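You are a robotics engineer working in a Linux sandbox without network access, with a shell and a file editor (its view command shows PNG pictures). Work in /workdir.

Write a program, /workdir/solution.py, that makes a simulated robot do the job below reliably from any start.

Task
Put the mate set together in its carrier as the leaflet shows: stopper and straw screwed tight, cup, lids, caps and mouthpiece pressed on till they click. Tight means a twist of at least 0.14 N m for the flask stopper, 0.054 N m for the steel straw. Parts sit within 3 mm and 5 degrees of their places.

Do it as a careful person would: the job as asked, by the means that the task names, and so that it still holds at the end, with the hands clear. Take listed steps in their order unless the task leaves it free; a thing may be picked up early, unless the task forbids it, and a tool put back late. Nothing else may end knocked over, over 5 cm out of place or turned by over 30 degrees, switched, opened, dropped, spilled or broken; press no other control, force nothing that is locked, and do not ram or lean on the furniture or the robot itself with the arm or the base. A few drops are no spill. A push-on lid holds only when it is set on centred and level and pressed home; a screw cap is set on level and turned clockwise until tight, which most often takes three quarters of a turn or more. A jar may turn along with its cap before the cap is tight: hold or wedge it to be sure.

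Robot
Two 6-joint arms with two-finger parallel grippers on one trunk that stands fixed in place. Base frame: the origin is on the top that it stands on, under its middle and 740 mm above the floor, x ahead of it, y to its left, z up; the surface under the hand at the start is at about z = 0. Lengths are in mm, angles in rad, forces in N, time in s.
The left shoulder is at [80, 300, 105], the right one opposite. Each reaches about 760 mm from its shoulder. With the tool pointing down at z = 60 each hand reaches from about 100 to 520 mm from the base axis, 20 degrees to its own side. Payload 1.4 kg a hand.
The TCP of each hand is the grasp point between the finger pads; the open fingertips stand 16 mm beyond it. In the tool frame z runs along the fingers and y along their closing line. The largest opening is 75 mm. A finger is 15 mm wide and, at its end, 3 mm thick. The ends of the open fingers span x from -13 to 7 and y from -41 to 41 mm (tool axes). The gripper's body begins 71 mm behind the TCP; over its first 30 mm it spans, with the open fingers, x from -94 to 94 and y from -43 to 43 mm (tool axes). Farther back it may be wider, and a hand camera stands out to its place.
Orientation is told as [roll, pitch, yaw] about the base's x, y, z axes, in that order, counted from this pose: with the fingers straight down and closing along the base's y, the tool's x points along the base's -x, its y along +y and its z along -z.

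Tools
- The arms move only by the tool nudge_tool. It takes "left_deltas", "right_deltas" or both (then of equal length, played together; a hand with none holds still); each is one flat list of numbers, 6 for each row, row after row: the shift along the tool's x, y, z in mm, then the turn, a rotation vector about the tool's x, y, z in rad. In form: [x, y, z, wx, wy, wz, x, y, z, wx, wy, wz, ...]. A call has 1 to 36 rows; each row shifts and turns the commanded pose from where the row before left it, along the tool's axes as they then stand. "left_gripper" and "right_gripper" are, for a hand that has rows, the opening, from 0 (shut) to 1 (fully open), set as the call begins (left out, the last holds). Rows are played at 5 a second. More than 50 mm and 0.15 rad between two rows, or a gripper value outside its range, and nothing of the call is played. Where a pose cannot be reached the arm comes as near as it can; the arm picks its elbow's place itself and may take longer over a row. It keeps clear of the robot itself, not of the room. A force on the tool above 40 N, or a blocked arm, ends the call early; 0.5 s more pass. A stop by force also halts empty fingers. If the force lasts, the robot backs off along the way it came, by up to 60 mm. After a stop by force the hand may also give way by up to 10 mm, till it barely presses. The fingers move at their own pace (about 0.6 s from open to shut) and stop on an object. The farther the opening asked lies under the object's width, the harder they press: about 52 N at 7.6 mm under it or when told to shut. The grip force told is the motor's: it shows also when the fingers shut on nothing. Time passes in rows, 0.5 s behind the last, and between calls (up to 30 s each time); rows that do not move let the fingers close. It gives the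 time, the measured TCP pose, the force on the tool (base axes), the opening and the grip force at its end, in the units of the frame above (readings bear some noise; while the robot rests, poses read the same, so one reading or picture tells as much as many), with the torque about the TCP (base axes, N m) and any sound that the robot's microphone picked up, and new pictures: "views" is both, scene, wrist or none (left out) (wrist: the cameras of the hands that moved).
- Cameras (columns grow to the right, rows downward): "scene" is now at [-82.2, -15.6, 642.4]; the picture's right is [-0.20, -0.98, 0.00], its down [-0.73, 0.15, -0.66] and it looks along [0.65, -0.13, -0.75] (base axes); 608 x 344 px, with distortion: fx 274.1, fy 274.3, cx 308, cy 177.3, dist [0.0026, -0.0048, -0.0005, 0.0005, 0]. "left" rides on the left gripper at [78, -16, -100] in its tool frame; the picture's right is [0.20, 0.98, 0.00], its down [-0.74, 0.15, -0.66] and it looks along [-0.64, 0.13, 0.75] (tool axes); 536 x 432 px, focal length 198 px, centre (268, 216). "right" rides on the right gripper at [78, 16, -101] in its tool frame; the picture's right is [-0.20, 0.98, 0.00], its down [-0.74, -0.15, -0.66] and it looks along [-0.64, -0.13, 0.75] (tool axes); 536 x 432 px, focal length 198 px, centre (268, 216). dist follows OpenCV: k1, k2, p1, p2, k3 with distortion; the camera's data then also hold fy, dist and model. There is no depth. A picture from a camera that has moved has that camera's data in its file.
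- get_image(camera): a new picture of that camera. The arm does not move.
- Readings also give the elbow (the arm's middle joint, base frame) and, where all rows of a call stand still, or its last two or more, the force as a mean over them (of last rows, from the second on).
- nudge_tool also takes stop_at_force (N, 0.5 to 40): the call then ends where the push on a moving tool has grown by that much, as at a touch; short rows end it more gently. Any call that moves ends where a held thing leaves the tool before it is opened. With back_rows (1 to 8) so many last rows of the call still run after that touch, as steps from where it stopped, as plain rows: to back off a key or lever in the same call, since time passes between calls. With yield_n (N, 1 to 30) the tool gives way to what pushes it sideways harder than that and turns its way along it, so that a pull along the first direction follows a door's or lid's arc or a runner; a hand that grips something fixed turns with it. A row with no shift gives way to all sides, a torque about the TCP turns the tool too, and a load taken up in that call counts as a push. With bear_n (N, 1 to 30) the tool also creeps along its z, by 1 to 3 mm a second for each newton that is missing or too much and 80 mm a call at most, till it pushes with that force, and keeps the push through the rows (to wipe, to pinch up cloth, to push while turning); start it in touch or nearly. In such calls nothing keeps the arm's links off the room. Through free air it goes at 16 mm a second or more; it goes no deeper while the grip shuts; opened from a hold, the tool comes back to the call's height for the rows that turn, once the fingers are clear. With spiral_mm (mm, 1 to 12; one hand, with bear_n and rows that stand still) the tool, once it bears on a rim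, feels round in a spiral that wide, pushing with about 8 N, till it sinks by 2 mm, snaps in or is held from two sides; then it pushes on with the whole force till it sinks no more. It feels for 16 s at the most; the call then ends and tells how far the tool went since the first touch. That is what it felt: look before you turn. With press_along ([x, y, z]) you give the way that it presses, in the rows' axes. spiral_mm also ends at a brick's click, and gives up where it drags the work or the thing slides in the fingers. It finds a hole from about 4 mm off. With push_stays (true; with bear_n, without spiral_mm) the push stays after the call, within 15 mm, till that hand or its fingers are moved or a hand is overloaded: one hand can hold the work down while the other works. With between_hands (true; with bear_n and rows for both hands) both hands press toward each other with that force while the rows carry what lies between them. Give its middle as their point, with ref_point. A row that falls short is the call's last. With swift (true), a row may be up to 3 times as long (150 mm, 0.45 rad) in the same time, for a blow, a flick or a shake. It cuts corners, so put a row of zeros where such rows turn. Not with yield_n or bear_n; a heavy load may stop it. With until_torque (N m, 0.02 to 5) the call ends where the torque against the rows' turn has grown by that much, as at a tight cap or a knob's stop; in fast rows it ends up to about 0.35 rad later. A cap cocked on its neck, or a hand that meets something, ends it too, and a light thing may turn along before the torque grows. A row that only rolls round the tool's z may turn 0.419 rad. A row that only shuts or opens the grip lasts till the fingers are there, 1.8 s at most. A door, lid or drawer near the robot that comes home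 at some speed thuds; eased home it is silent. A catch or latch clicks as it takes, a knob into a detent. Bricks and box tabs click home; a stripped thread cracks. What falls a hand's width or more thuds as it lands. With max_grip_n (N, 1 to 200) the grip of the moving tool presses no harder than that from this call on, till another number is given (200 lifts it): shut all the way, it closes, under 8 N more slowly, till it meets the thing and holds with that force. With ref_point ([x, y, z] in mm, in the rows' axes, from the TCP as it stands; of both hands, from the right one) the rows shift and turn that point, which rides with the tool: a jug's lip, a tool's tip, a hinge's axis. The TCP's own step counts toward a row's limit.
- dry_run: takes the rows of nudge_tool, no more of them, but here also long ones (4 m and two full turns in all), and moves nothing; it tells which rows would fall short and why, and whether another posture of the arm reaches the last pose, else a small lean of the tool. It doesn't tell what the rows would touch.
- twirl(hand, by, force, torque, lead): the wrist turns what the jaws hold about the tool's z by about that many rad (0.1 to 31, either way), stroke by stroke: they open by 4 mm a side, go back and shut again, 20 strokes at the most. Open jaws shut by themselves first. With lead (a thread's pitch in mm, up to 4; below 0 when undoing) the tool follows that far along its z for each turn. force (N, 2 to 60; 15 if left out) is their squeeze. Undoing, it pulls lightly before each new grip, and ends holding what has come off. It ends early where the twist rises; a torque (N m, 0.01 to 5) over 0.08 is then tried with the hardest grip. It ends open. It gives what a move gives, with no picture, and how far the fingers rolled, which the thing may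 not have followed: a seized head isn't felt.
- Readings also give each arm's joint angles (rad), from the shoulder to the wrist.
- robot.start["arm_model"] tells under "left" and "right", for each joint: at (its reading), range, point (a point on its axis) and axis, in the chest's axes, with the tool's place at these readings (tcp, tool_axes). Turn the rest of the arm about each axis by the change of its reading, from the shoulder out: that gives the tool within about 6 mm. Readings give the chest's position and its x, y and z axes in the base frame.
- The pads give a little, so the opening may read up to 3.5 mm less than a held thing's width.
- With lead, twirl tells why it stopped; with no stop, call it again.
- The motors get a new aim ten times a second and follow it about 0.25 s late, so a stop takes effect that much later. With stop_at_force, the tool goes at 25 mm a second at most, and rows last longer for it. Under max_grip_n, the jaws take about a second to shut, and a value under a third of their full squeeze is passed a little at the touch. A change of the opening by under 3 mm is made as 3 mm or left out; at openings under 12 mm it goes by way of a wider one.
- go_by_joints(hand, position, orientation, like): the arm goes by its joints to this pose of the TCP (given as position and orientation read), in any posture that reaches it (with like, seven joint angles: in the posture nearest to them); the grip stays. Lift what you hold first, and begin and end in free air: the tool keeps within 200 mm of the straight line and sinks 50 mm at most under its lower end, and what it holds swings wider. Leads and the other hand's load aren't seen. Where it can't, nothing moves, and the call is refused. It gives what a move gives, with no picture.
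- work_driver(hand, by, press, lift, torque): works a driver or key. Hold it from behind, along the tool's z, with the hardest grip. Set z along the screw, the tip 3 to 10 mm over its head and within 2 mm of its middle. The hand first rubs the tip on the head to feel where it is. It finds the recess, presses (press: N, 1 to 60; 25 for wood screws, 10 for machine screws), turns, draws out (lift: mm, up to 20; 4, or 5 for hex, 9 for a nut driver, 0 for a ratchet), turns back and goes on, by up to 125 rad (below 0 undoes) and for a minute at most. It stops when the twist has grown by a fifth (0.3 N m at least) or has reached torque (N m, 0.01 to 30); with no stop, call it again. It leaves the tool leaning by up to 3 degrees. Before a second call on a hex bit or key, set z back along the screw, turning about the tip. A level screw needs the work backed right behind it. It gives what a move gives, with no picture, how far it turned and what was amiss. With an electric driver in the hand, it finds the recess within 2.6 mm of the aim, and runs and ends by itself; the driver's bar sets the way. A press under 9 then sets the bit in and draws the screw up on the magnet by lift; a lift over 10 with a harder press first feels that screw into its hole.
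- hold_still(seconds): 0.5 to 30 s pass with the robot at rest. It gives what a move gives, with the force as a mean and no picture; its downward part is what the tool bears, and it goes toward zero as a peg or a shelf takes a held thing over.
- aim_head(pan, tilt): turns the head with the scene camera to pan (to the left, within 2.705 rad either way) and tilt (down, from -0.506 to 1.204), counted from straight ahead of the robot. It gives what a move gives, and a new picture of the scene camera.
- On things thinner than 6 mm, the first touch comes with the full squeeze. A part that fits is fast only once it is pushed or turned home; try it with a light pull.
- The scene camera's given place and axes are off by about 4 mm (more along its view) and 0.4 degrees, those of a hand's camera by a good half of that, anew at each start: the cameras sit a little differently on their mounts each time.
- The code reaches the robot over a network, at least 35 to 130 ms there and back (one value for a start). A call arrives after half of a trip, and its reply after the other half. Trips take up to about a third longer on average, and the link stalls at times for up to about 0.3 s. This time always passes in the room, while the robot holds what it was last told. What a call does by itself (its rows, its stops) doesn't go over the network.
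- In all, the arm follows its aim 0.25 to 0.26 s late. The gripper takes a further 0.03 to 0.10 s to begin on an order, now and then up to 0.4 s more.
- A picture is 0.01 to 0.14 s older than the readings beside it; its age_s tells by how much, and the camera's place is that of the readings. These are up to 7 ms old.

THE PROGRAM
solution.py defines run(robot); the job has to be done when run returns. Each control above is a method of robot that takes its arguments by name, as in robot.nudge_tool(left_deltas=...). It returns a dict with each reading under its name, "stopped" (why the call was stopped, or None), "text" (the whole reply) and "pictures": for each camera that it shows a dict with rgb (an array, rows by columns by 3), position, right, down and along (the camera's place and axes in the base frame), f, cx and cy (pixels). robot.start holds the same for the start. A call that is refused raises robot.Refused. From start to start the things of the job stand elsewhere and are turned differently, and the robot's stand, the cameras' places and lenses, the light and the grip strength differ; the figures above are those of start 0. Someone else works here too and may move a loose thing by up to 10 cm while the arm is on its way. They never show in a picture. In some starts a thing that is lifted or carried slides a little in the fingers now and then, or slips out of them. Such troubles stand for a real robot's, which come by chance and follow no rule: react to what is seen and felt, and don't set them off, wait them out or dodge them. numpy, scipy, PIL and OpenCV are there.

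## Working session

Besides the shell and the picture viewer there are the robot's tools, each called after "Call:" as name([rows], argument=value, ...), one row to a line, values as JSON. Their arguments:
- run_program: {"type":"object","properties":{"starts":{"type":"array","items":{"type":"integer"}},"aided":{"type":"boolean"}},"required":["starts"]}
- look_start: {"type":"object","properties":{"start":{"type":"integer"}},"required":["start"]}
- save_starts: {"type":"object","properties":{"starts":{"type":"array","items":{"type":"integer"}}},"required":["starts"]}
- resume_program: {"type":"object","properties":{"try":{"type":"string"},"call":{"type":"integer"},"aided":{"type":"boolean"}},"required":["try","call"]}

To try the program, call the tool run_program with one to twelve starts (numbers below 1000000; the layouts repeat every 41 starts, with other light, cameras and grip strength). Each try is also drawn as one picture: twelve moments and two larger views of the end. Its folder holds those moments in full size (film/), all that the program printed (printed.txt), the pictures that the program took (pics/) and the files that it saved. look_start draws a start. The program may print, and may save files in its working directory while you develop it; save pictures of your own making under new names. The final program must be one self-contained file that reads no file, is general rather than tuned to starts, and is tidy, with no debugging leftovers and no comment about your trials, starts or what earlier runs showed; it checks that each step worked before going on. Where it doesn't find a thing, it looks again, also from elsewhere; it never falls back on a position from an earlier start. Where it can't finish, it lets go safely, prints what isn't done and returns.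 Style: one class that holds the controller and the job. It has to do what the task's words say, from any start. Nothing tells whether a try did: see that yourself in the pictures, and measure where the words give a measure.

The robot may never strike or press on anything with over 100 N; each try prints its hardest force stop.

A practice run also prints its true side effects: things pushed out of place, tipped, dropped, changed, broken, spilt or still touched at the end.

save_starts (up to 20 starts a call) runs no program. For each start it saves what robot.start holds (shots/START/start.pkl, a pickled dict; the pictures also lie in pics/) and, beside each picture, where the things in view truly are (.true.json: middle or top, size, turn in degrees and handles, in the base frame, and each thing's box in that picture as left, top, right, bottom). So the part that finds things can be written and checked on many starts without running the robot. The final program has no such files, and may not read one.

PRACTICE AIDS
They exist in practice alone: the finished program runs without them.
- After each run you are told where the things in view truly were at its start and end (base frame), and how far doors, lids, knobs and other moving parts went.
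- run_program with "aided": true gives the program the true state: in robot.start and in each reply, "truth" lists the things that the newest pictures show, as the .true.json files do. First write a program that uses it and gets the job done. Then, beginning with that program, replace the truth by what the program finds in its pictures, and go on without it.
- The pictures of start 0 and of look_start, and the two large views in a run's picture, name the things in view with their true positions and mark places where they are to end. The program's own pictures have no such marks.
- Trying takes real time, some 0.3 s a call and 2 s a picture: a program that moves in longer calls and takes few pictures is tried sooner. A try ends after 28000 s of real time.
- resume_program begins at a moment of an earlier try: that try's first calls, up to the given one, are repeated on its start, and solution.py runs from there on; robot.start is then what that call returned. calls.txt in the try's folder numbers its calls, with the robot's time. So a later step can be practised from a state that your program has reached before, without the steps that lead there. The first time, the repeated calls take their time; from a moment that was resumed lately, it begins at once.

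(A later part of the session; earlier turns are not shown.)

```bash
cd /workdir && cat src/40_motion.py
```

```text
    # -------------------------------------------------------------------------------------------------------- moving

    def play(self, hand, rows, opening=None, **options):
        """Plays rows in as many calls as they need; tells whether all were played."""
        if opening is not None:
            options[hand + "_gripper"] = float(np.clip(opening / WIDEST, 0, 1))
        for first in range(0, len(rows), 36):
            options[hand + "_deltas"] = [float(v) for v in np.ravel(rows[first:first + 36])]
            reply = self.take_reading(self.robot.nudge_tool(**options))
            if reply["stopped"] or "out of reach" in reply["text"]:
                self.aim[hand] = self.read_frame(hand)
                return False
        return True

    def command(self, hand, aims, stride=35.0, rest=1, **options):
        """Shifts the commanded frame through the aims; tells whether it got to the last one unstopped."""
        rows = []
        for aim in aims:
            step = np.linalg.inv(self.aim[hand]) @ aim
            turn = rotation_vector(step[:3, :3])
            count = int(max(np.linalg.norm(step[:3, 3]) / stride, np.linalg.norm(turn) / 0.14)) + 1
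            rows += [np.r_[Rotation.from_rotvec(-turn * k / count).apply(step[:3, 3]), turn] / count for k in range(count)]
            self.aim[hand] = aim
        return self.play(hand, rows + [np.zeros(6)] * rest, **options)

    def move(self, hand, t, push=0.0, **options):
        """Moves the tool straight to a true frame, where it is to push down so hard."""
        return self.command(hand, [self.command_for(hand, t, push)], **options)

    def settle(self, hand, t, point=(0, 0, 0), within=0.6, tries=4):
        """Comes down to a true frame, each time from the same side, till the joints' lag is known at a point of the tool."""
        goal = self.read_joints(hand, t)
        back = self.read_joints(hand, frame(11 * UP) @ t) - goal
        back = np.copysign(np.maximum(np.abs(back), BACKLASH), back + 1e-4)
        for attempt in range(tries):
            way = goal + self.lag[hand] + np.outer([1, 0.8, 0.45, 0.2, 0.06, 0], back)
            if not self.command(hand, link_frames(hand, way.clip(JOINT_LOW, JOINT_HIGH))[3], rest=2):
                raise Setback(f"the {hand} hand was stopped short of its place")
            miss = (to_world(self.where(hand), point) - to_world(t, point)) * [1, 1, 0.5]
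            if np.linalg.norm(miss) < within or attempt == tries - 1:
                return np.linalg.norm(miss)
            self.lag[hand] += np.clip(goal - self.joints[hand], -0.03, 0.03) * (0.7 if attempt else 1)

    def set_fingers(self, hand, opening, **options):
        self.play(hand, np.zeros((2, 6)), opening=opening, **options)

    # ------------------------------------------------------------------------------------------------------ planning

    def balls(self, hand, q, opening, load=None):
        """Centres, radii and girths of the balls that cover an arm at the true joint angles q, its load last."""
        tool = hand_balls(hand, opening)
        girth = np.zeros(0)
        if load is not None:
            tool, girth = np.r_[tool, np.c_[load[:, :3], np.full(len(load), 4.0)]], load[:, 3]
        groups = ARM_BALLS + (tool,)
        centres = np.concatenate([group[:, :3] @ np.swapaxes(t[..., :3, :3], -1, -2) + t[..., None, :3, 3]
                                  for group, t in zip(groups, link_frames(hand, q))], -2)
        radii = np.concatenate([group[:, 3] for group in groups])
        return centres + self.unknowns((hand, "base")), radii, np.pad(girth, (len(radii) - len(girth), 0))

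    def load_of(self, name, grip):
        """Level discs (x, y, z, radius), in the tool frame, that cover a thing at the frame grip in that frame."""
        shape = SHAPES[name]
        heights = np.linspace(3, shape.height - 3, int(shape.height / 12) + 2)
        return np.c_[to_world(grip, heights[:, None] * UP), np.full(len(heights), shape.radius - 3)]

    def present_load(self, hand):
        name = self.held(hand)
        return name and self.load_of(name, np.linalg.inv(self.where(hand)) @ self.where(name))

    def arm_prisms(self, hand, t=None, opening=None, margin=8.0):
        """An arm as obstacles, where it is or with its tool at the frame t."""
        q = self.true_joints(hand, self.where(hand) if t is None else t)
        centres, radii, girths = self.balls(hand, q, self.opening[hand] if opening is None else opening, self.present_load(hand))
        return [prism(x, y, z + 0.85 * r, 0.9 * r + g, foot=z - 0.85 * r) for (x, y, z), r, g in zip(centres, radii + margin, girths)]

    def thing_prisms(self, name, t=None):
        t = self.where(name) if t is None else t
        prisms = []
        for x, y, _, _, length, width, radius, _, top in SHAPES[name].prisms:
            x, y, top = to_world(t, [x, y, top])
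            prisms.append(prism(x, y, top, radius, length, width, heading(t)))
        return prisms

    def obstacles(self, hand=None, without=()):
        """The things that no hand holds and, for a given hand, the other arm."""
        prisms = [p for name, thing in self.things.items() if name not in without and thing.parent not in HANDS
                  for p in self.thing_prisms(name)]
        return prisms + (self.arm_prisms(OTHER[hand]) if hand else [])

    def room(self, hand, t, opening, prisms, load=None, enough=40.0, push=0.0):
        """The least gap between an arm with its tool at the frames t and all else; negative where out of reach.

        The gaps of fingers and load count in full, the others 6 mm less; a joint near its end counts like a gap.
        """
        q = self.true_joints(hand, t.reshape(-1, 4, 4))
        read = q - self.joint_errors(hand, q)
        angles = np.array([q, read, read + push * deflections(hand, read) if push else read])
        slack = np.minimum(angles - JOINT_LOW, JOINT_HIGH - angles).min((0, 2))
        room = np.minimum((slack - 0.02) * 250, enough)
        alive = np.flatnonzero(room > 0)
        if len(alive):
            centres, radii, girths = self.balls(hand, q[alive], opening, load)
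            first = sum(map(len, ARM_BALLS))
            bulky = girths == 0
            bulky[first:first + 2 * len(FINGER_BALLS)] = False
            radii = radii + 6 * bulky
            gaps = np.where(bulky, centres[..., 2] - radii, enough)
            gaps = np.minimum(gaps, prism_gaps(centres, radii, girths, prisms, enough))
            upper = len(ARM_BALLS[0])
            gaps[:, upper:] = np.minimum(gaps[:, upper:], prism_gaps(
                centres[:, upper:], radii[upper:], girths[upper:], FIXTURES, enough))
            own = np.linalg.norm(centres[:, first::2, None] - centres[:, None, :upper], axis=-1)
            own = (own - (radii + girths)[first::2, None] - radii[:upper]).min((1, 2))
            room[alive] = np.minimum.reduce([room[alive], gaps.min(1), own + 6])
        return room.reshape(t.shape[:-2])

    def route(self, hand, start, goal, opening, prisms, load, patience=900):
        """Corner poses of a way that keeps clear of everything, or None; a load keeps its tilt and stays low."""
        start, goal = np.array(start, float), np.array(goal, float)
        for pose in (start, goal):
            outward = np.arctan2(pose[1] - arm_base(hand)[1], pose[0] - 60)
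            pose[3] = outward + wrapped(pose[3] - outward)
        scale = np.array([1, 1, 1, 130, 150])
        ends = self.room(hand, tool_frame([start, goal]), opening, prisms, load)
        if ends[1] < -2:
            return None

        def merit(way, pitch):
            marks = np.r_[0, np.cumsum(np.linalg.norm(np.diff(way, axis=0) * scale, axis=1) + 1e-6)]
            along = np.union1d(np.arange(0, marks[-1], pitch), marks)
            poses = np.stack([np.interp(along, marks, column) for column in way.T], -1)
            wanted = np.minimum(np.minimum(ends[0] - 2 + 0.15 * along, ends[1] - 2 + 0.15 * (marks[-1] - along)), 30)
            short = (wanted - self.room(hand, tool_frame(poses), opening, prisms, load))
            if np.any(short > np.maximum(0.7 * wanted, 1)):
                return -1000 - short.max()
            return -max(short.max(), 0) - 0.02 * marks[-1] - (0 if load is None else 0.05 * poses[:, 2].max())

        def lifted(pose, height, tilt):
            return np.r_[pose[:2], max(pose[2], height), pose[3], pose[4] if load is not None else max(pose[4], tilt)]

        ways = [np.array([start, lifted(start, height, tilt), lifted(goal, height, tilt), goal])
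                for height, tilt in ((0, 0), (90, 0), (130, 0.1), (170, 0.3), (210, 0.45), (250, 0.6), (290, 0.75))]
        ways.append(np.linspace(start, goal, 4))
        ranked = sorted(((merit(way, 25), k) for k, way in enumerate(ways)), reverse=True)
        for trial in range(patience):
            if trial % 30 == 0 and ranked[0][0] > -1000 and (trial >= 60 or ranked[0][0] > -30):
                score, k = ranked.pop(0)
                if merit(ways[k], 7) > score - 6:
                    return ways[k]
            way = ways[ranked[min(int(self.rng.exponential(2 + trial / 60)), len(ranked) - 1)][1]].copy()
            if len(way) == 4:
                way = np.insert(way, 2, way[1:3].mean(0), axis=0)
            sway = np.array([70, 70, 45, 0.4, 0.2 * (load is None)]) * self.rng.choice([0.3, 1, 1.6])
            way[1:4] += self.rng.normal(size=(3, 5)) * sway * (self.rng.random((3, 1)) < 0.6)
            way[1:4, 2] = np.maximum(way[1:4, 2], min(start[2], goal[2]))
            ways.append(way)
            ranked = sorted(ranked + [(merit(way, 25), len(ways) - 1)], reverse=True)
        return None

    def passes(self, hand, goal):
        """Whether an empty hand readily finds a way to a pose."""
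        return self.route(hand, pose_of(self.where(hand)), goal, WIDEST, self.obstacles(hand), None, 60) is not None

    def travel(self, hand, goal, opening=None):
        """Takes a hand to a pose by a clear way, and sets the fingers as it starts."""
        width = self.opening[hand] if opening is None else opening
        way = self.route(hand, pose_of(self.where(hand)), goal, width, self.obstacles(hand), self.present_load(hand))
        if way is None:
            raise Setback(f"no clear way for the {hand} hand")
        stride = 22 if self.held(hand) else 36
        poses = []
        for a, b in zip(way[:-1], way[1:]):
            length = np.linalg.norm((b - a) * [1, 1, 1, 260, 260])
            if length > 1:
                share = np.linspace(0, 1, int(length / stride) + 3)[1:, None]
                poses += list(a + (b - a) * (0.5 * share + 0.5 * share ** 2 * (3 - 2 * share)))
        self.lag[hand] = np.zeros(6)
        aims = self.command_for(hand, tool_frame(poses or way[-1:]))
        if not self.command(hand, aims, stride=48, opening=opening):
            raise Setback(f"the {hand} hand was stopped on its way")
        if np.abs(self.joints[hand] - joint_angles(hand, aims[-1])).max() > 0.06:
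            self.aim[hand] = self.read_frame(hand)
            self.command(hand, aims[-1:])

    def raised(self, hand, pose, by):
        """A pose that is higher by so much, and tilted no more than the wrist needs there."""
        options = pose + np.array([[0, 0, by, 0, tilt] for tilt in np.arange(30) * 0.03])
        return options[np.argmax(self.room(hand, tool_frame(options), WIDEST, [], enough=3))]

    def rise(self, hand, by):
        """Lifts an empty hand straight up."""
        pose = pose_of(self.where(hand))
        poses = [self.raised(hand, pose, z) for z in np.linspace(0, by, int(by / 13) + 2)[1:]]
        self.command(hand, self.command_for(hand, tool_frame(poses)))

    def park(self, hand):
        """Takes a hand to its own side, where it hides little and is out of the other's way."""
        pose = np.array([130, 540 * HANDS[hand], 290, 1.25 * HANDS[hand], 0.7])
        if np.linalg.norm(self.where(hand)[:3, 3] - pose[:3]) > 50:
            self.travel(hand, pose)

    def viewpoints(self, hand, target, prisms, near=140.0, far=260.0, low=0.15, high=1.0):
        """Poses from which a hand's camera sees the target clear of its own fingers, with its places there."""
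        count = 6000
        bearing, dip = self.rng.uniform(-np.pi, np.pi, count), self.rng.uniform(low, high, count)
        sight = np.c_[np.cos(dip) * np.cos(bearing), np.cos(dip) * np.sin(bearing), -np.sin(dip)]
        lens = target - sight * self.rng.uniform(near, far, (count, 1))
        poses = np.c_[np.zeros((count, 3)), bearing + self.rng.uniform(-0.7, 0.7, count), self.rng.uniform(0, 1.4, count)]
        camera = tool_frame(poses) @ MOUNTS[hand]
        poses[:, :3] = lens - camera[:, :3, 3]
        seen = np.einsum("nij,ni->nj", camera[:, :3, :3], sight)
        column, row = seen[:, 0] / seen[:, 2], seen[:, 1] / seen[:, 2]
        good = (seen[:, 2] > 0) & (np.abs(column) < 0.7) & (row > -0.7) & (row < -0.4) & (poses[:, 2] > 50)
        poses, lens = poses[good], lens[good]
        good = self.room(hand, tool_frame(poses), WIDEST, prisms, enough=20) >= 15
        return poses[good], lens[good]
```

```bash
cd /workdir && cat src/50_seeing.py
```

```text
    # -------------------------------------------------------------------------------------------------------- seeing

    def view_from(self, camera, picture):
        """A view, with the robot's parts as they stand in its way."""
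        view = new_view(camera, picture)
        if camera in HANDS:
            view.mount = self.mounts.setdefault(camera, np.linalg.inv(self.read_frame(camera)) @ view.mount)
        self.pin(view)
        return view

    def pin(self, view):
        """Notes in a view where its camera and the robot's parts are now thought to be."""
        view.lens = self.lens(view)
        view.robot = self.robot_solids(view.camera)

    def lens(self, view, state=None):
        """The true frame of the camera that took a view."""
        carrier = self.where(view.camera if view.camera in HANDS else None, state)
        return carrier @ view.mount @ displaced(self.unknowns((view.camera, "camera"), state))

    def robot_solids(self, camera):
        """The grippers' blocks and the balls of the robot's other parts that may hide things from a camera."""
        blocks, balls = [], [BODY_BALLS]
        for hand in HANDS:
            t = self.where(hand)
            blocks += [to_world(t, block) for block in hand_blocks(hand, self.opening[hand])]
            centres, radii, _ = self.balls(hand, self.true_joints(hand, t), self.opening[hand])
            count = len(hand_balls(hand, 0)) + sum(map(len, ARM_BALLS))
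            balls.append(np.c_[centres, radii][np.r_[:sum(map(len, ARM_BALLS)), count - (hand != camera):count]])
        return SimpleNamespace(blocks=blocks, planes=[planes_of(block) - [0, 0, 0, 1.2] for block in blocks], balls=np.concatenate(balls))

    def hidden(self, solids, eye, points, without=()):
        """Whether the robot's solids or the things hide these points from the place eye."""
        hidden = np.zeros(len(points), bool)
        if solids:
            hidden = behind_balls(solids.balls[:, :3], solids.balls[:, 3], eye, points)
            for planes in solids.planes:
                hidden |= behind_planes(planes, eye, points)
        for name in self.things:
            form, t = SHAPES[name], self.where(name)
            bound = to_world(t, [[0, 0, form.height / 2]]), np.hypot(form.radius, form.height / 2)
            near = np.flatnonzero(behind_balls(*bound, eye, points) & ~hidden)
            if name not in without and len(near):
                hidden[near] = behind_shape(form, to_local(t, eye), to_local(t, points[near]))
        return hidden

    def visible_samples(self, view, name, seen_at, t, without=None):
        """The edge samples that show of a thing at the frame t, which is seen_at in the camera's frame."""
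        form, eye = SHAPES[name], np.linalg.inv(seen_at)[:3, 3]
        samples = contours(form, eye)
        points = samples[:, :3] + 0.3 * unit(samples[:, 6:9] + samples[:, 12:15])
        shown = in_picture(view, to_world(seen_at, points)) & ~behind_shape(form, eye, points)
        if name not in HANDS:
            shown[shown] = ~self.hidden(view.robot, to_world(t, eye), to_world(t, points[shown]), without or [name])
        return samples[shown]

    def visible_trace(self, view, name, seen_at):
        samples = self.visible_samples(view, name, seen_at, self.where(name))
        return traced(view, samples, seen_at) if len(samples) >= 8 else None

    def misfit(self, view, name, seen_at, state):
        """The shift and turn from seen_at to where the state puts a thing in the camera's frame, and its derivative."""
        states = state + np.r_[np.zeros((1, len(state))), 1e-5 * np.eye(len(state))]
        t = np.linalg.inv(self.lens(view, states) @ seen_at) @ self.where(name, states)
        steps = np.c_[t[:, :3, 3], rotation_vector(t[:, :3, :3])]
        return steps[0], (steps[1:] - steps[0]).T / 1e-5

    def fit(self, view, name, slack=0.0):
        """Fits a thing's edges in a view; slack is the covariance of a move that the filter does not know of."""
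        seen_at = np.linalg.inv(self.lens(view)) @ self.where(name)
        trace = self.visible_trace(view, name, seen_at)
        if trace is None:
            return None
        _, rates = self.misfit(view, name, seen_at, self.mean)
        spread = rates @ self.cov @ rates.T + np.diag(np.square([0.3] * 3 + [0.002] * 3)) + slack
        start, step = seen_at, rough_step(view, trace, spread, self.rng)
        for reach in (3, 2, 2):
            seen_at = start @ displaced(step)
            trace = self.visible_trace(view, name, seen_at)
            if trace is None:
                return None
            offsets, trust = nearest_edges(view, trace, reach)
            outward = (trace.stuffs[:, 0] == 0) * 1.0 - (trace.stuffs[:, 1] == 0)
            rates = np.c_[np.einsum("ni,nij->nj", trace.normal, trace.rates), outward]
            change, prior = np.zeros(7), np.pad(np.linalg.inv(spread), (0, 1)) + np.diag([0] * 6 + [1 / 0.25 ** 2])
            for width in (1.5, 1.0, 0.7, 0.6):
                weights = trust / (1 + ((offsets - rates @ change) / width) ** 2) ** 2 / 0.4 ** 2 / np.sqrt(1 + len(trust) / 15)
                information, pull = rates.T * weights @ rates, rates.T * weights @ offsets
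                change = np.linalg.solve(information + prior, pull - prior @ np.r_[step, 0])
            step = step + change[:6]
        shared = information[:6, 6] / (information[6, 6] + prior[6, 6])
        agreeing = np.minimum(trust * 2, 1) * ramp(np.abs(offsets - rates @ change), 1.2, 0.6)
        surprise = np.sqrt(step @ prior[:6, :6] @ step)
        return SimpleNamespace(seen_at=seen_at, information=information[:6, :6] - np.outer(shared, information[6, :6]),
                               pull=pull[:6] - shared * pull[6], support=agreeing.mean(), count=len(trust),
                               good=agreeing.mean() > 0.5 + 2 / len(trust) and surprise < 5,
                               surprise=surprise, trace=trace, agreeing=agreeing)

    def absorb(self, view, name, fit):
        """Updates the filter with a fit."""
        floor = np.diag(np.square([0.08 + 0.0006 * np.linalg.norm(fit.seen_at[:3, 3])] * 3 + [0.1 * DEG] * 3))
        soften = np.linalg.inv(np.eye(6) + fit.information @ floor)
        information, pull, state = soften @ fit.information, soften @ fit.pull, self.mean
        for _ in range(2):
            step, rates = self.misfit(view, name, fit.seen_at, state)
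            gain = self.cov @ rates.T @ np.linalg.inv(np.eye(6) + information @ rates @ self.cov @ rates.T)
            state = self.mean + gain @ (pull - information @ (step + rates @ (self.mean - state)))
        cov = self.cov - gain @ information @ rates @ self.cov
        self.mean, self.cov = state, (cov + cov.T) / 2

    def observe(self, view, names=None):
        """Fits the things in a view, the plainest first, and takes in the fits that are borne out."""
        def plainness(name):
            return SHAPES[name].radius * SHAPES[name].height / np.sum((self.where(name) - view.lens)[:3, 3] ** 2)

        fits = {}
        for name in names or sorted(self.things, key=plainness, reverse=True):
            fit = fits[name] = self.fit(view, name)
            if fit and fit.good:
                self.absorb(view, name, fit)
                self.pin(view)
                self.missed.discard(name)
            elif fit and fit.count >= 25 and fit.support < GONE and (view.camera in HANDS or name in LANDMARKS):
                self.missed.add(name)
        return {name: fit for name, fit in fits.items() if fit}

    def likely_places(self, name, views, around, count):
        """Scores and frames of places where the views show a thing's colour in its form and at its height."""
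        form, pitch = SHAPES[name], 4.0
        stuff, (x, y, height), sides, out = form.probe
        length, width = max(sides), min(sides)
        low, high = np.array([[0, -800], [780, 800]])
        if around is not None:
            low, high = np.clip(around[:2] + np.array([[-1], [1]]) * (around[2] + 1.5 * form.radius + 20), low, high)
        grid = np.stack(np.meshgrid(*(np.arange(a, b + 1, pitch) for a, b in zip(low, high))), -1)
        votes, voters = np.zeros((2,) + grid.shape[:2], np.float32)
        for view in views:
            eye = view.lens[:3, 3]
            points = np.dstack([grid + out * unit(eye[:2] - grid), np.full(votes.shape, height)])
            ahead = to_local(view.lens, points)
            at = pixels(view, ahead)
            shown = view.weight * in_picture(view, ahead) * sampled(view.free, at)
            votes += shown * sampled(view.odds[STUFFS.index(stuff)], at)
            voters += shown
        votes /= voters + 0.3
        gaps = prism_gaps(np.dstack([grid, np.full(votes.shape, 5)]), 0, 0, self.obstacles(without=self.family(name)) + FIXTURES, 50)
        allowed = gaps > 0.8 * min(form.radius, 25)
        if around is not None:
            allowed &= np.linalg.norm(grid - around[:2], axis=-1) < around[2] + np.hypot(x, y)
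        rim, yaws = min(width, 25) + 6, np.arange(*YAWS[name], 12 / length) if length > width else np.zeros(1)
        reach = int((length + rim) / pitch) + 2
        cells, scores = np.mgrid[-reach:reach + 1, -reach:reach + 1].T * pitch, []
        for yaw in yaws:
            outside = np.linalg.norm(np.maximum(np.abs(cells @ spin(2, yaw)[:2, :2]) - sides + width, 0), axis=-1) - width
            inner, outer = ramp(outside, 2, -2), ramp(outside, 0, 4) * ramp(outside, rim + 4, rim)
            if stuff == "edge":
                inner, outer = ramp(np.abs(outside), 5, 1), ramp(outside, -5, -9) * 1.0
            scores.append(cv2.filter2D(votes, -1, inner / inner.sum() - (0.7 if stuff != "edge" else 1.2) * outer / outer.sum()) * allowed)
        score, yaws = np.max(scores, 0), yaws[np.argmax(scores, 0)]
        peaks = np.argwhere((score >= cv2.dilate(score, np.ones((2 * int(width / pitch) + 3,) * 2))) & (score > 0.02))
        return [(score[row, column], standing(*grid[row, column], yaws[row, column]) @ frame([-x, -y, 0]))
                for row, column in peaks[np.argsort(-score[tuple(peaks.T)])[:count]]]

    def unexplained(self, view, name):
        """A mask of a view that is dim where the robot or a known thing outside the named one's family shows."""
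        mask = np.ones(view.light.shape[:2], np.float32)
        hulls = [(to_world(self.where(other), SHAPES[other].edges[:, :3]), 0.05) for other in set(self.things) - set(self.family(name))]
        balls = view.robot.balls[:, None]
        hulls += [(points, 0.0) for points in view.robot.blocks + list(balls[..., :3] + balls[..., 3:] * CIRCLE @ view.lens[:3, :3].T)]
        for points, value in hulls:
            ahead = to_local(view.lens, points)
            ahead = ahead[ahead[:, 2] > 10]
            if len(ahead) > 2:
                cv2.fillConvexPoly(mask, cv2.convexHull(pixels(view, ahead).clip(-9999, 9999).round().astype(np.int32)), value)
        return cv2.erode(mask, np.ones((3, 3)))

    def best_shift(self, name, views, t, pitch, blur):
        """The score and the frame of the best level shift of a thing from the frame t, judged in all views."""
        shifts = np.c_[np.mgrid[-4:5, -4:5].reshape(2, -1).T * pitch, np.zeros(81)]
        total, weight = np.zeros(81), 0.5
        for view in views:
            seen_at = np.linalg.inv(view.lens) @ t
            samples = self.visible_samples(view, name, seen_at, t, self.family(name))
            if len(samples) >= 8:
                share = view.weight * min(len(samples) / (0.4 * len(SHAPES[name].edges)), 1)
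                samples = samples[::len(samples) // 70 + 1]
                trace = traced(view, samples, seen_at)
                places = pixels(view, to_local(view.lens, to_world(t, samples[:, :3]) + shifts[:, None]))
                free = 0.2 + 0.8 * sampled(view.free, places)
                total += share * (free * edge_scores(*blurred(view, trace, blur), trace, places, 0.5 + blur)).mean(1)
                weight += share * free.mean()
        return total.max() / weight, frame(shifts[np.argmax(total)]) @ t

    def candidates(self, name, views, around=None):
        """Scores and frames of the places where the views may show a thing standing on the table, the best first."""
        form, found = SHAPES[name], []
        pitch, turn = np.clip(form.radius / 6, 2.0, 7), min(10 / form.radius, 0.4)
        for view in views:
            view.free = self.unexplained(view, name)
        yaws = {"carrier": (0, np.pi), "filter": (0, 1.05, 2.1)}.get(name, [0])
        rough = [(vote, *self.best_shift(name, views, t @ standing(0, 0, yaw), pitch, 1.5))
                 for vote, t in self.likely_places(name, views, around, 3 if name == "carrier" else 7) for yaw in yaws]
        for vote, _, t in sorted(rough, key=lambda row: -row[0] - row[1])[:3]:
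            score, t = max((self.best_shift(name, views, t @ standing(0, 0, turn * part), pitch / 3, 0.9)
                            for part in ((-1, -0.5, 0, 0.5, 1) if form.radius > 50 else (0,))), key=lambda pair: pair[0])
            found.append((score + vote, t))
        return sorted(found, key=lambda pair: -pair[0])

    # ------------------------------------------------------------------------------------------------------- finding

    def stand(self, name, t):
        """Records that a thing stands on the table at about the frame t."""
        self.put(name, t, [8, 8, 0.05, 0, 0, 6 / SHAPES[name].radius * bool(SHAPES[name].blocks)])
        for part, place in STORED.items():
            if name == "holder" and part not in self.things:
                self.put(part, t @ place, [0.5, 0.5, 0.5, 0.04, 0.04, 0], name)

    def locate(self, names, views, around=None):
        """Searches the views for things, of those that are alike the plainest first; gives those that it newly placed."""
        placed = []
        for group in ALIKE:
            group = [name for name in group if name in names]
            while group:
                offers = [(score, name, t) for name in group for score, t in self.candidates(name, views, around)[:1]]
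                score, name, t = max(offers, key=lambda offer: offer[0], default=(0, None, None))
                if score < FOUND:
                    break
                group.remove(name)
                if name == "holder":
                    t = max((t, t @ standing(0, 0, np.pi)),
                            key=lambda t: self.best_shift("mouthpiece", views, t @ STORED["mouthpiece"], 2, 1.5)[0])
                marks = np.c_[[0, 60 * (SHAPES[name].radius > 50)], np.zeros((2, 2))]
                if name not in self.things or np.abs(to_world(t, marks) - to_world(self.where(name), marks)).max() > 10:
                    self.stand(name, t)
                    placed.append(name)
                self.missed.discard(name)
        return placed

    def recheck(self, views):
        """Searches for the loose things that were missed, near where they stood; tells whether one was moved."""
        moved = []
        for name in sorted(name for name in self.missed if self.things[name].parent is None):
            spot = self.where(name)[:2, 3]
            found = self.locate([name], views + [self.overview(bearing_of(spot))], np.r_[spot, 130])
            for view in views * len(found):
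                self.observe(view, found)
            moved += found
        return bool(moved)

    def find(self, name):
        """Checks from the head that things stand as they did; a part that does not is looked for till it is found."""
        loose = "holder" if name in STORED and name in self.things and self.things[name].parent == "holder" else name
        if loose in self.things:
            self.observe(self.overview(0.6 * bearing_of(self.where(loose)[:2, 3])))
            if name in self.missed:
                self.missed.add(loose)
            self.recheck([])
            if loose not in self.missed:
                return
        for hand in HANDS:
            self.park(hand)
        views = [self.overview(pan) for pan in (0.45, -0.45)]
        if loose in self.things:
            spot = self.where(loose)[:3, 3] * [1, 1, 0]
            views += self.look_around(spot, 200, 220, 380, 0.6, 1.2)
            self.locate([loose], views, np.r_[spot[:2], 160])
            if loose not in self.missed:
                return
        for tour in TOURS:
            views += self.tour(tour)
            self.locate([loose], views)
            if loose in self.things and loose not in self.missed:
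                return
        raise Setback(f"the {loose} is not to be found")

    def look_around(self, target, lowest, *limits):
        """Views of a target from up to four sides, taken by hands that stay above the lowest height."""
        views, sides = [], []
        for hand in sorted(HANDS, key=lambda hand: -HANDS[hand] * target[1]):
            self.park(OTHER[hand])
            poses, lenses = self.viewpoints(hand, target, self.obstacles(hand), *limits)
            most = len(views) + 3
            for pose, lens in zip(poses, lenses):
                side = bearing_of(lens - target)
                if (len(views) < min(most, 4) and pose[2] > lowest and all(abs(wrapped(side - other)) > 0.5 for other in sides)
                        and not self.hidden(None, lens, target[None], self.missed | {"filter"})[0]
                        and self.passes(hand, pose)):
                    self.travel(hand, pose, WIDEST)
                    views += self.snap(hand)
                    self.observe(views[-1])
                    sides.append(side)
        return views

    def orient(self, name, views):
        """Turns the estimate of a flat thing, which looks alike from many sides, to the yaw that suits the views best."""
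        t, parent = self.where(name), self.things[name].parent
        for view in views:
            view.free = np.ones(view.light.shape[:2], np.float32)
        yaws = wrapped(np.arange(20) * np.pi / 20, np.pi)
        scores = [sum(self.best_shift(name, [view], t @ standing(0, 0, yaw), 0.4, 0.8)[0] for view in views) for yaw in yaws]
        if abs(yaws[np.argmax(scores)]) > 0.2:
            self.put(name, t @ standing(0, 0, yaws[np.argmax(scores)]), [1, 1, 0.5, 0.01, 0.01, 0.1], parent)

    def snap(self, *hands):
        """Views from the cameras of these hands."""
        reply = self.take_reading(self.robot.nudge_tool(views="wrist", **{hand + "_deltas": [0.0] * 6 for hand in hands}))
        return [self.view_from(hand, reply["pictures"][hand]) for hand in hands]

    def overview(self, pan, tilt=0.9):
        return self.view_from("scene", self.take_reading(self.robot.aim_head(pan=pan, tilt=tilt))["pictures"]["scene"])

    def survey(self):
        """Finds all things and, with them as landmarks, the errors of the arms."""
        pictures = self.robot.start["pictures"]
        for hand in HANDS:
            self.observe(self.view_from(hand, pictures[hand]), [hand])
        views = [self.view_from("scene", pictures["scene"])]
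        for hand in HANDS:
            self.rise(hand, max(240 - self.where(hand)[2, 3], 10))
        for hand in HANDS:
            self.park(hand)
        views += [self.overview(pan) for pan in (0.45, -0.45, 0.0)]
        self.locate(LANDMARKS, views)
        for view in views[1:]:
            self.observe(view)
        for view in views:
            view.lens = self.lens(view)
        views += self.tour(TOURS[0])
        self.locate(SHAPES, views)
        for tour in TOURS[1:]:
            missing = [name for group in ALIKE for name in group if name not in self.things]
            if missing:
                views += self.tour(tour)
                self.locate(missing, views)

    def tour(self, poses):
        """Looks over the table with each hand from these poses, given for the left one."""
        views = []
        for hand, side in HANDS.items():
            for pose in np.multiply(poses, [1, side, 1, side, 1]):
                if self.room(hand, tool_frame([pose]), WIDEST, self.obstacles(hand))[0] > 15 and self.passes(hand, pose):
                    self.travel(hand, pose, WIDEST)
                    views += self.snap(hand)
                    self.observe(views[-1])
            self.park(hand)
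        return views
```

```bash
cd /workdir && cat src/55_plans.py
```

```text
    # --------------------------------------------------------------------------------------------- choosing the grips

    def grasp_poses(self, hand, name, t):
        """Poses, by tilt and by yaw, that grip a part at the frame t."""
        return pinching(name, t, bearing_of(t[:3, 3] - arm_base(hand)) + SWINGS, TILTS[:, None])

    def spread_for(self, name):
        """The opening with which the fingers come to a part and leave it."""
        return min(PARTS[name].grip[1] + 16, WIDEST)

    def lift_of(self, name):
        """How far a part is lifted when it is picked: out of its holder, and till the open fingers clear its top."""
        return max(SHAPES[name].height - PARTS[name].grip[0] + 21, 35)

    def entry_of(self, name, goal):
        """The height over its goal at which a part is clear of all that stands on the goal's base."""
        return goal.depth + 14 + 16 * (name == "steel cup" and goal.depth > 0)

    def grasp_merits(self, hand, name, t, seated=False):
        """Grasp poses and their merits: the room that they leave, there and lifted, and the ease of the wrist."""
        poses, part = self.grasp_poses(hand, name, t), PARTS[name]
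        prisms = np.array(self.obstacles(without=[name, part.base if seated else name]))
        prisms[prisms[:, 8] < t[2, 3] + 2, 8] -= 7
        lift, push = max(self.lift_of(name), seated * (self.entry_of(name, part) + 11)), FIRMEST * (seated and part.fit == "push")
        room = np.minimum(self.room(hand, tool_frame(poses), self.spread_for(name), prisms, enough=14, push=push),
                          self.room(hand, tool_frame(poses + [0, 0, lift, 0, 0]), self.spread_for(name), prisms, enough=14))
        ease = -4 * np.abs(poses[..., 4] - part.tilt) - 1.2 * np.abs(SWINGS - 0.7 * (seated and part.fit == "screw"))
        return poses, np.where(room > 3, room + ease, -99)

    def legs(self, hand, name, start, spot=None):
        """The ways in which a hand can take a part from the frame start to its seat or to a spot, the best first."""
        part, seated = PARTS[name], spot is None
        picks, first = self.grasp_merits(hand, name, start)
        if first.max() < -50:
            return []
        end = self.where(part.base) @ part.seat if seated else spot
        places, second = self.grasp_merits(hand, name, end, seated)
        merits = first[:, :, None] + second[:, None, :] + 2 * np.minimum(first[:, :, None], second[:, None, :])
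        if name == "filter" and seated:
            turn = places[:, None, :, 3] - picks[:, :, None, 3] - heading(end) + heading(start)
            merits[np.abs(wrapped(turn, np.pi)) > 0.11] = -999
        legs = []
        for tilt, table in enumerate(merits):
            a, b = np.unravel_index(np.argmax(table), table.shape)
            if table[a, b] > -50:
                goal = part if seated else resting_place(None, spot)
                legs.append(SimpleNamespace(merit=table[a, b] / 4, hand=hand, pick=picks[tilt, a], place=places[tilt, b], goal=goal))
        return sorted(legs, key=lambda leg: -leg.merit)

    def passable(self, name, leg):
        """Whether there is a clear way for a leg's load."""
        load = self.load_of(name, np.linalg.inv(tool_frame(leg.pick)) @ self.where(name))
        start, goal = leg.pick + [0, 0, self.lift_of(name), 0, 0], leg.place + [0, 0, self.entry_of(name, leg.goal), 0, 0]
        return self.route(leg.hand, start, goal, PARTS[name].grip[1], self.obstacles(without=[name]), load, 200) is not None

    def free_spots(self, name):
        """Frames of some roomy places on the table for a part, apart from each other."""
        spots = np.array([[x, y, 5] for x in range(140, 520, 30) for y in range(-360, 361, 30)], float)
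        gaps = prism_gaps(spots, SHAPES[name].radius, 0, self.obstacles(without=[name]) + FIXTURES, 70)
        order = np.argsort(0.1 * np.linalg.norm(spots - [300, 0, 0], axis=1) - gaps)
        chosen = []
        for spot in spots[order][gaps[order] > 20]:
            if len(chosen) < 12 and all(np.linalg.norm(spot - other) > 55 for other in chosen):
                chosen.append(spot)
        return [standing(*spot[:2], yaw) for spot in chosen for yaw in np.arange(0, np.pi, 0.8 if name == "filter" else 4)]

    def ways_down(self, hand, name):
        """Legs by which a hand can stand the part that it holds on the table."""
        tilt, legs = np.argmin(np.abs(TILTS - pose_of(self.where(hand))[4])), []
        for spot in self.free_spots(name):
            poses, merits = (table[tilt] for table in self.grasp_merits(hand, name, spot))
            if merits.max() > -50:
                legs.append(SimpleNamespace(hand=hand, place=poses[np.argmax(merits)], goal=resting_place(None, spot)))
        return legs

    def plan(self, name):
        """The next leg of a part's way to its seat: straight there, or to a free spot from which it gets there."""
        start = self.where(name)
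        direct = sorted((leg for hand in HANDS for leg in self.legs(hand, name, start)), key=lambda leg: -leg.merit)
        direct = next((leg for leg in direct[:6] if self.passable(name, leg)), None)
        if direct and (direct.merit > 5 or name in STORED):
            return direct
        relays = []
        for spot in self.free_spots(name) if name != "straw" else []:
            onward = max((leg.merit for hand in HANDS for leg in self.legs(hand, name, spot)), default=-99)
            relays += [(min(leg.merit, onward) + 0.1 * (leg.merit + onward), leg) for hand in HANDS if onward > -50
                       for leg in self.legs(hand, name, start, spot)[:2]]
        for merit, leg in sorted(relays, key=lambda pair: -pair[0])[:12]:
            if (not direct or merit > direct.merit + 5) and self.passable(name, leg):
                return leg
        if not direct:
            raise Setback(f"no way to bring the {name} to its place")
        return direct

    def sweep(self, hand, name, prisms):
        """The best stroke by which a hand can turn a part on its seat, with a pose at which the hand can come and go."""
        poses, part = self.grasp_poses(hand, name, self.where(name)), PARTS[name]
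        low, high, over = (self.room(hand, tool_frame(poses + [0, 0, z, 0, 0]), self.spread_for(name), prisms, enough=10, push=push) > 3
                           for z, push in ((-part.rest, 10), (14, 0), (self.lift_of(name) + 3, 0)))
        best = SimpleNamespace(merit=-99, hand=hand, start=None, entry=None, turn=0, hold=None)
        for tilt, row in enumerate(poses):
            run, extra = 0, np.where(over[tilt:tilt + 4].any(0), over[tilt:tilt + 4].argmax(0), 999)
            for last, flag in enumerate(low[tilt] & high[tilt]):
                run = min(run + 1, 11) * flag
                turn, entry = (run - 1) * 0.2, min(range(last, last - run, -1), key=lambda k: extra[k], default=last)
                merit = (min(turn, 1.6) + 0.2 * turn - 1.5 * abs(TILTS[tilt] - part.tilt) - 0.1 * abs(SWINGS[last] - turn / 2)
                         - 0.1 * extra[entry])
                if run > 2 and merit > best.merit:
                    best.merit, best.start, best.entry, best.turn = merit, row[last], row[entry], turn
        return best

    def held_sweeps(self, hand, name):
        """Strokes by which a hand can turn a part while the other one holds the part's base from the side."""
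        base, holder = PARTS[name].base, OTHER[hand]
        t, prisms = self.where(base), self.obstacles(without=self.family(base))
        outward = bearing_of(t[:3, 3] - arm_base(holder))
        poses = np.array([[*to_world(t, [0, 0, height]), outward + yaw, tilt]
                          for height in (95, 115, 135) for tilt in np.arange(0.9, 1.75, 0.15) for yaw in SWINGS])
        room = np.min([self.room(holder, tool_frame(poses) @ frame(-back * UP), WIDEST, prisms, enough=12) for back in (0, 25, 55)], 0)
        sweeps = []
        for k in self.rng.permutation(np.flatnonzero(room > 4))[:50]:
            sweep = self.sweep(hand, name, prisms + self.arm_prisms(holder, tool_frame(poses[k]), WIDEST))
            sweep.hold, sweep.merit = poses[k], sweep.merit + 3 + room[k] / 20
            sweeps.append(sweep)
        return sweeps
```

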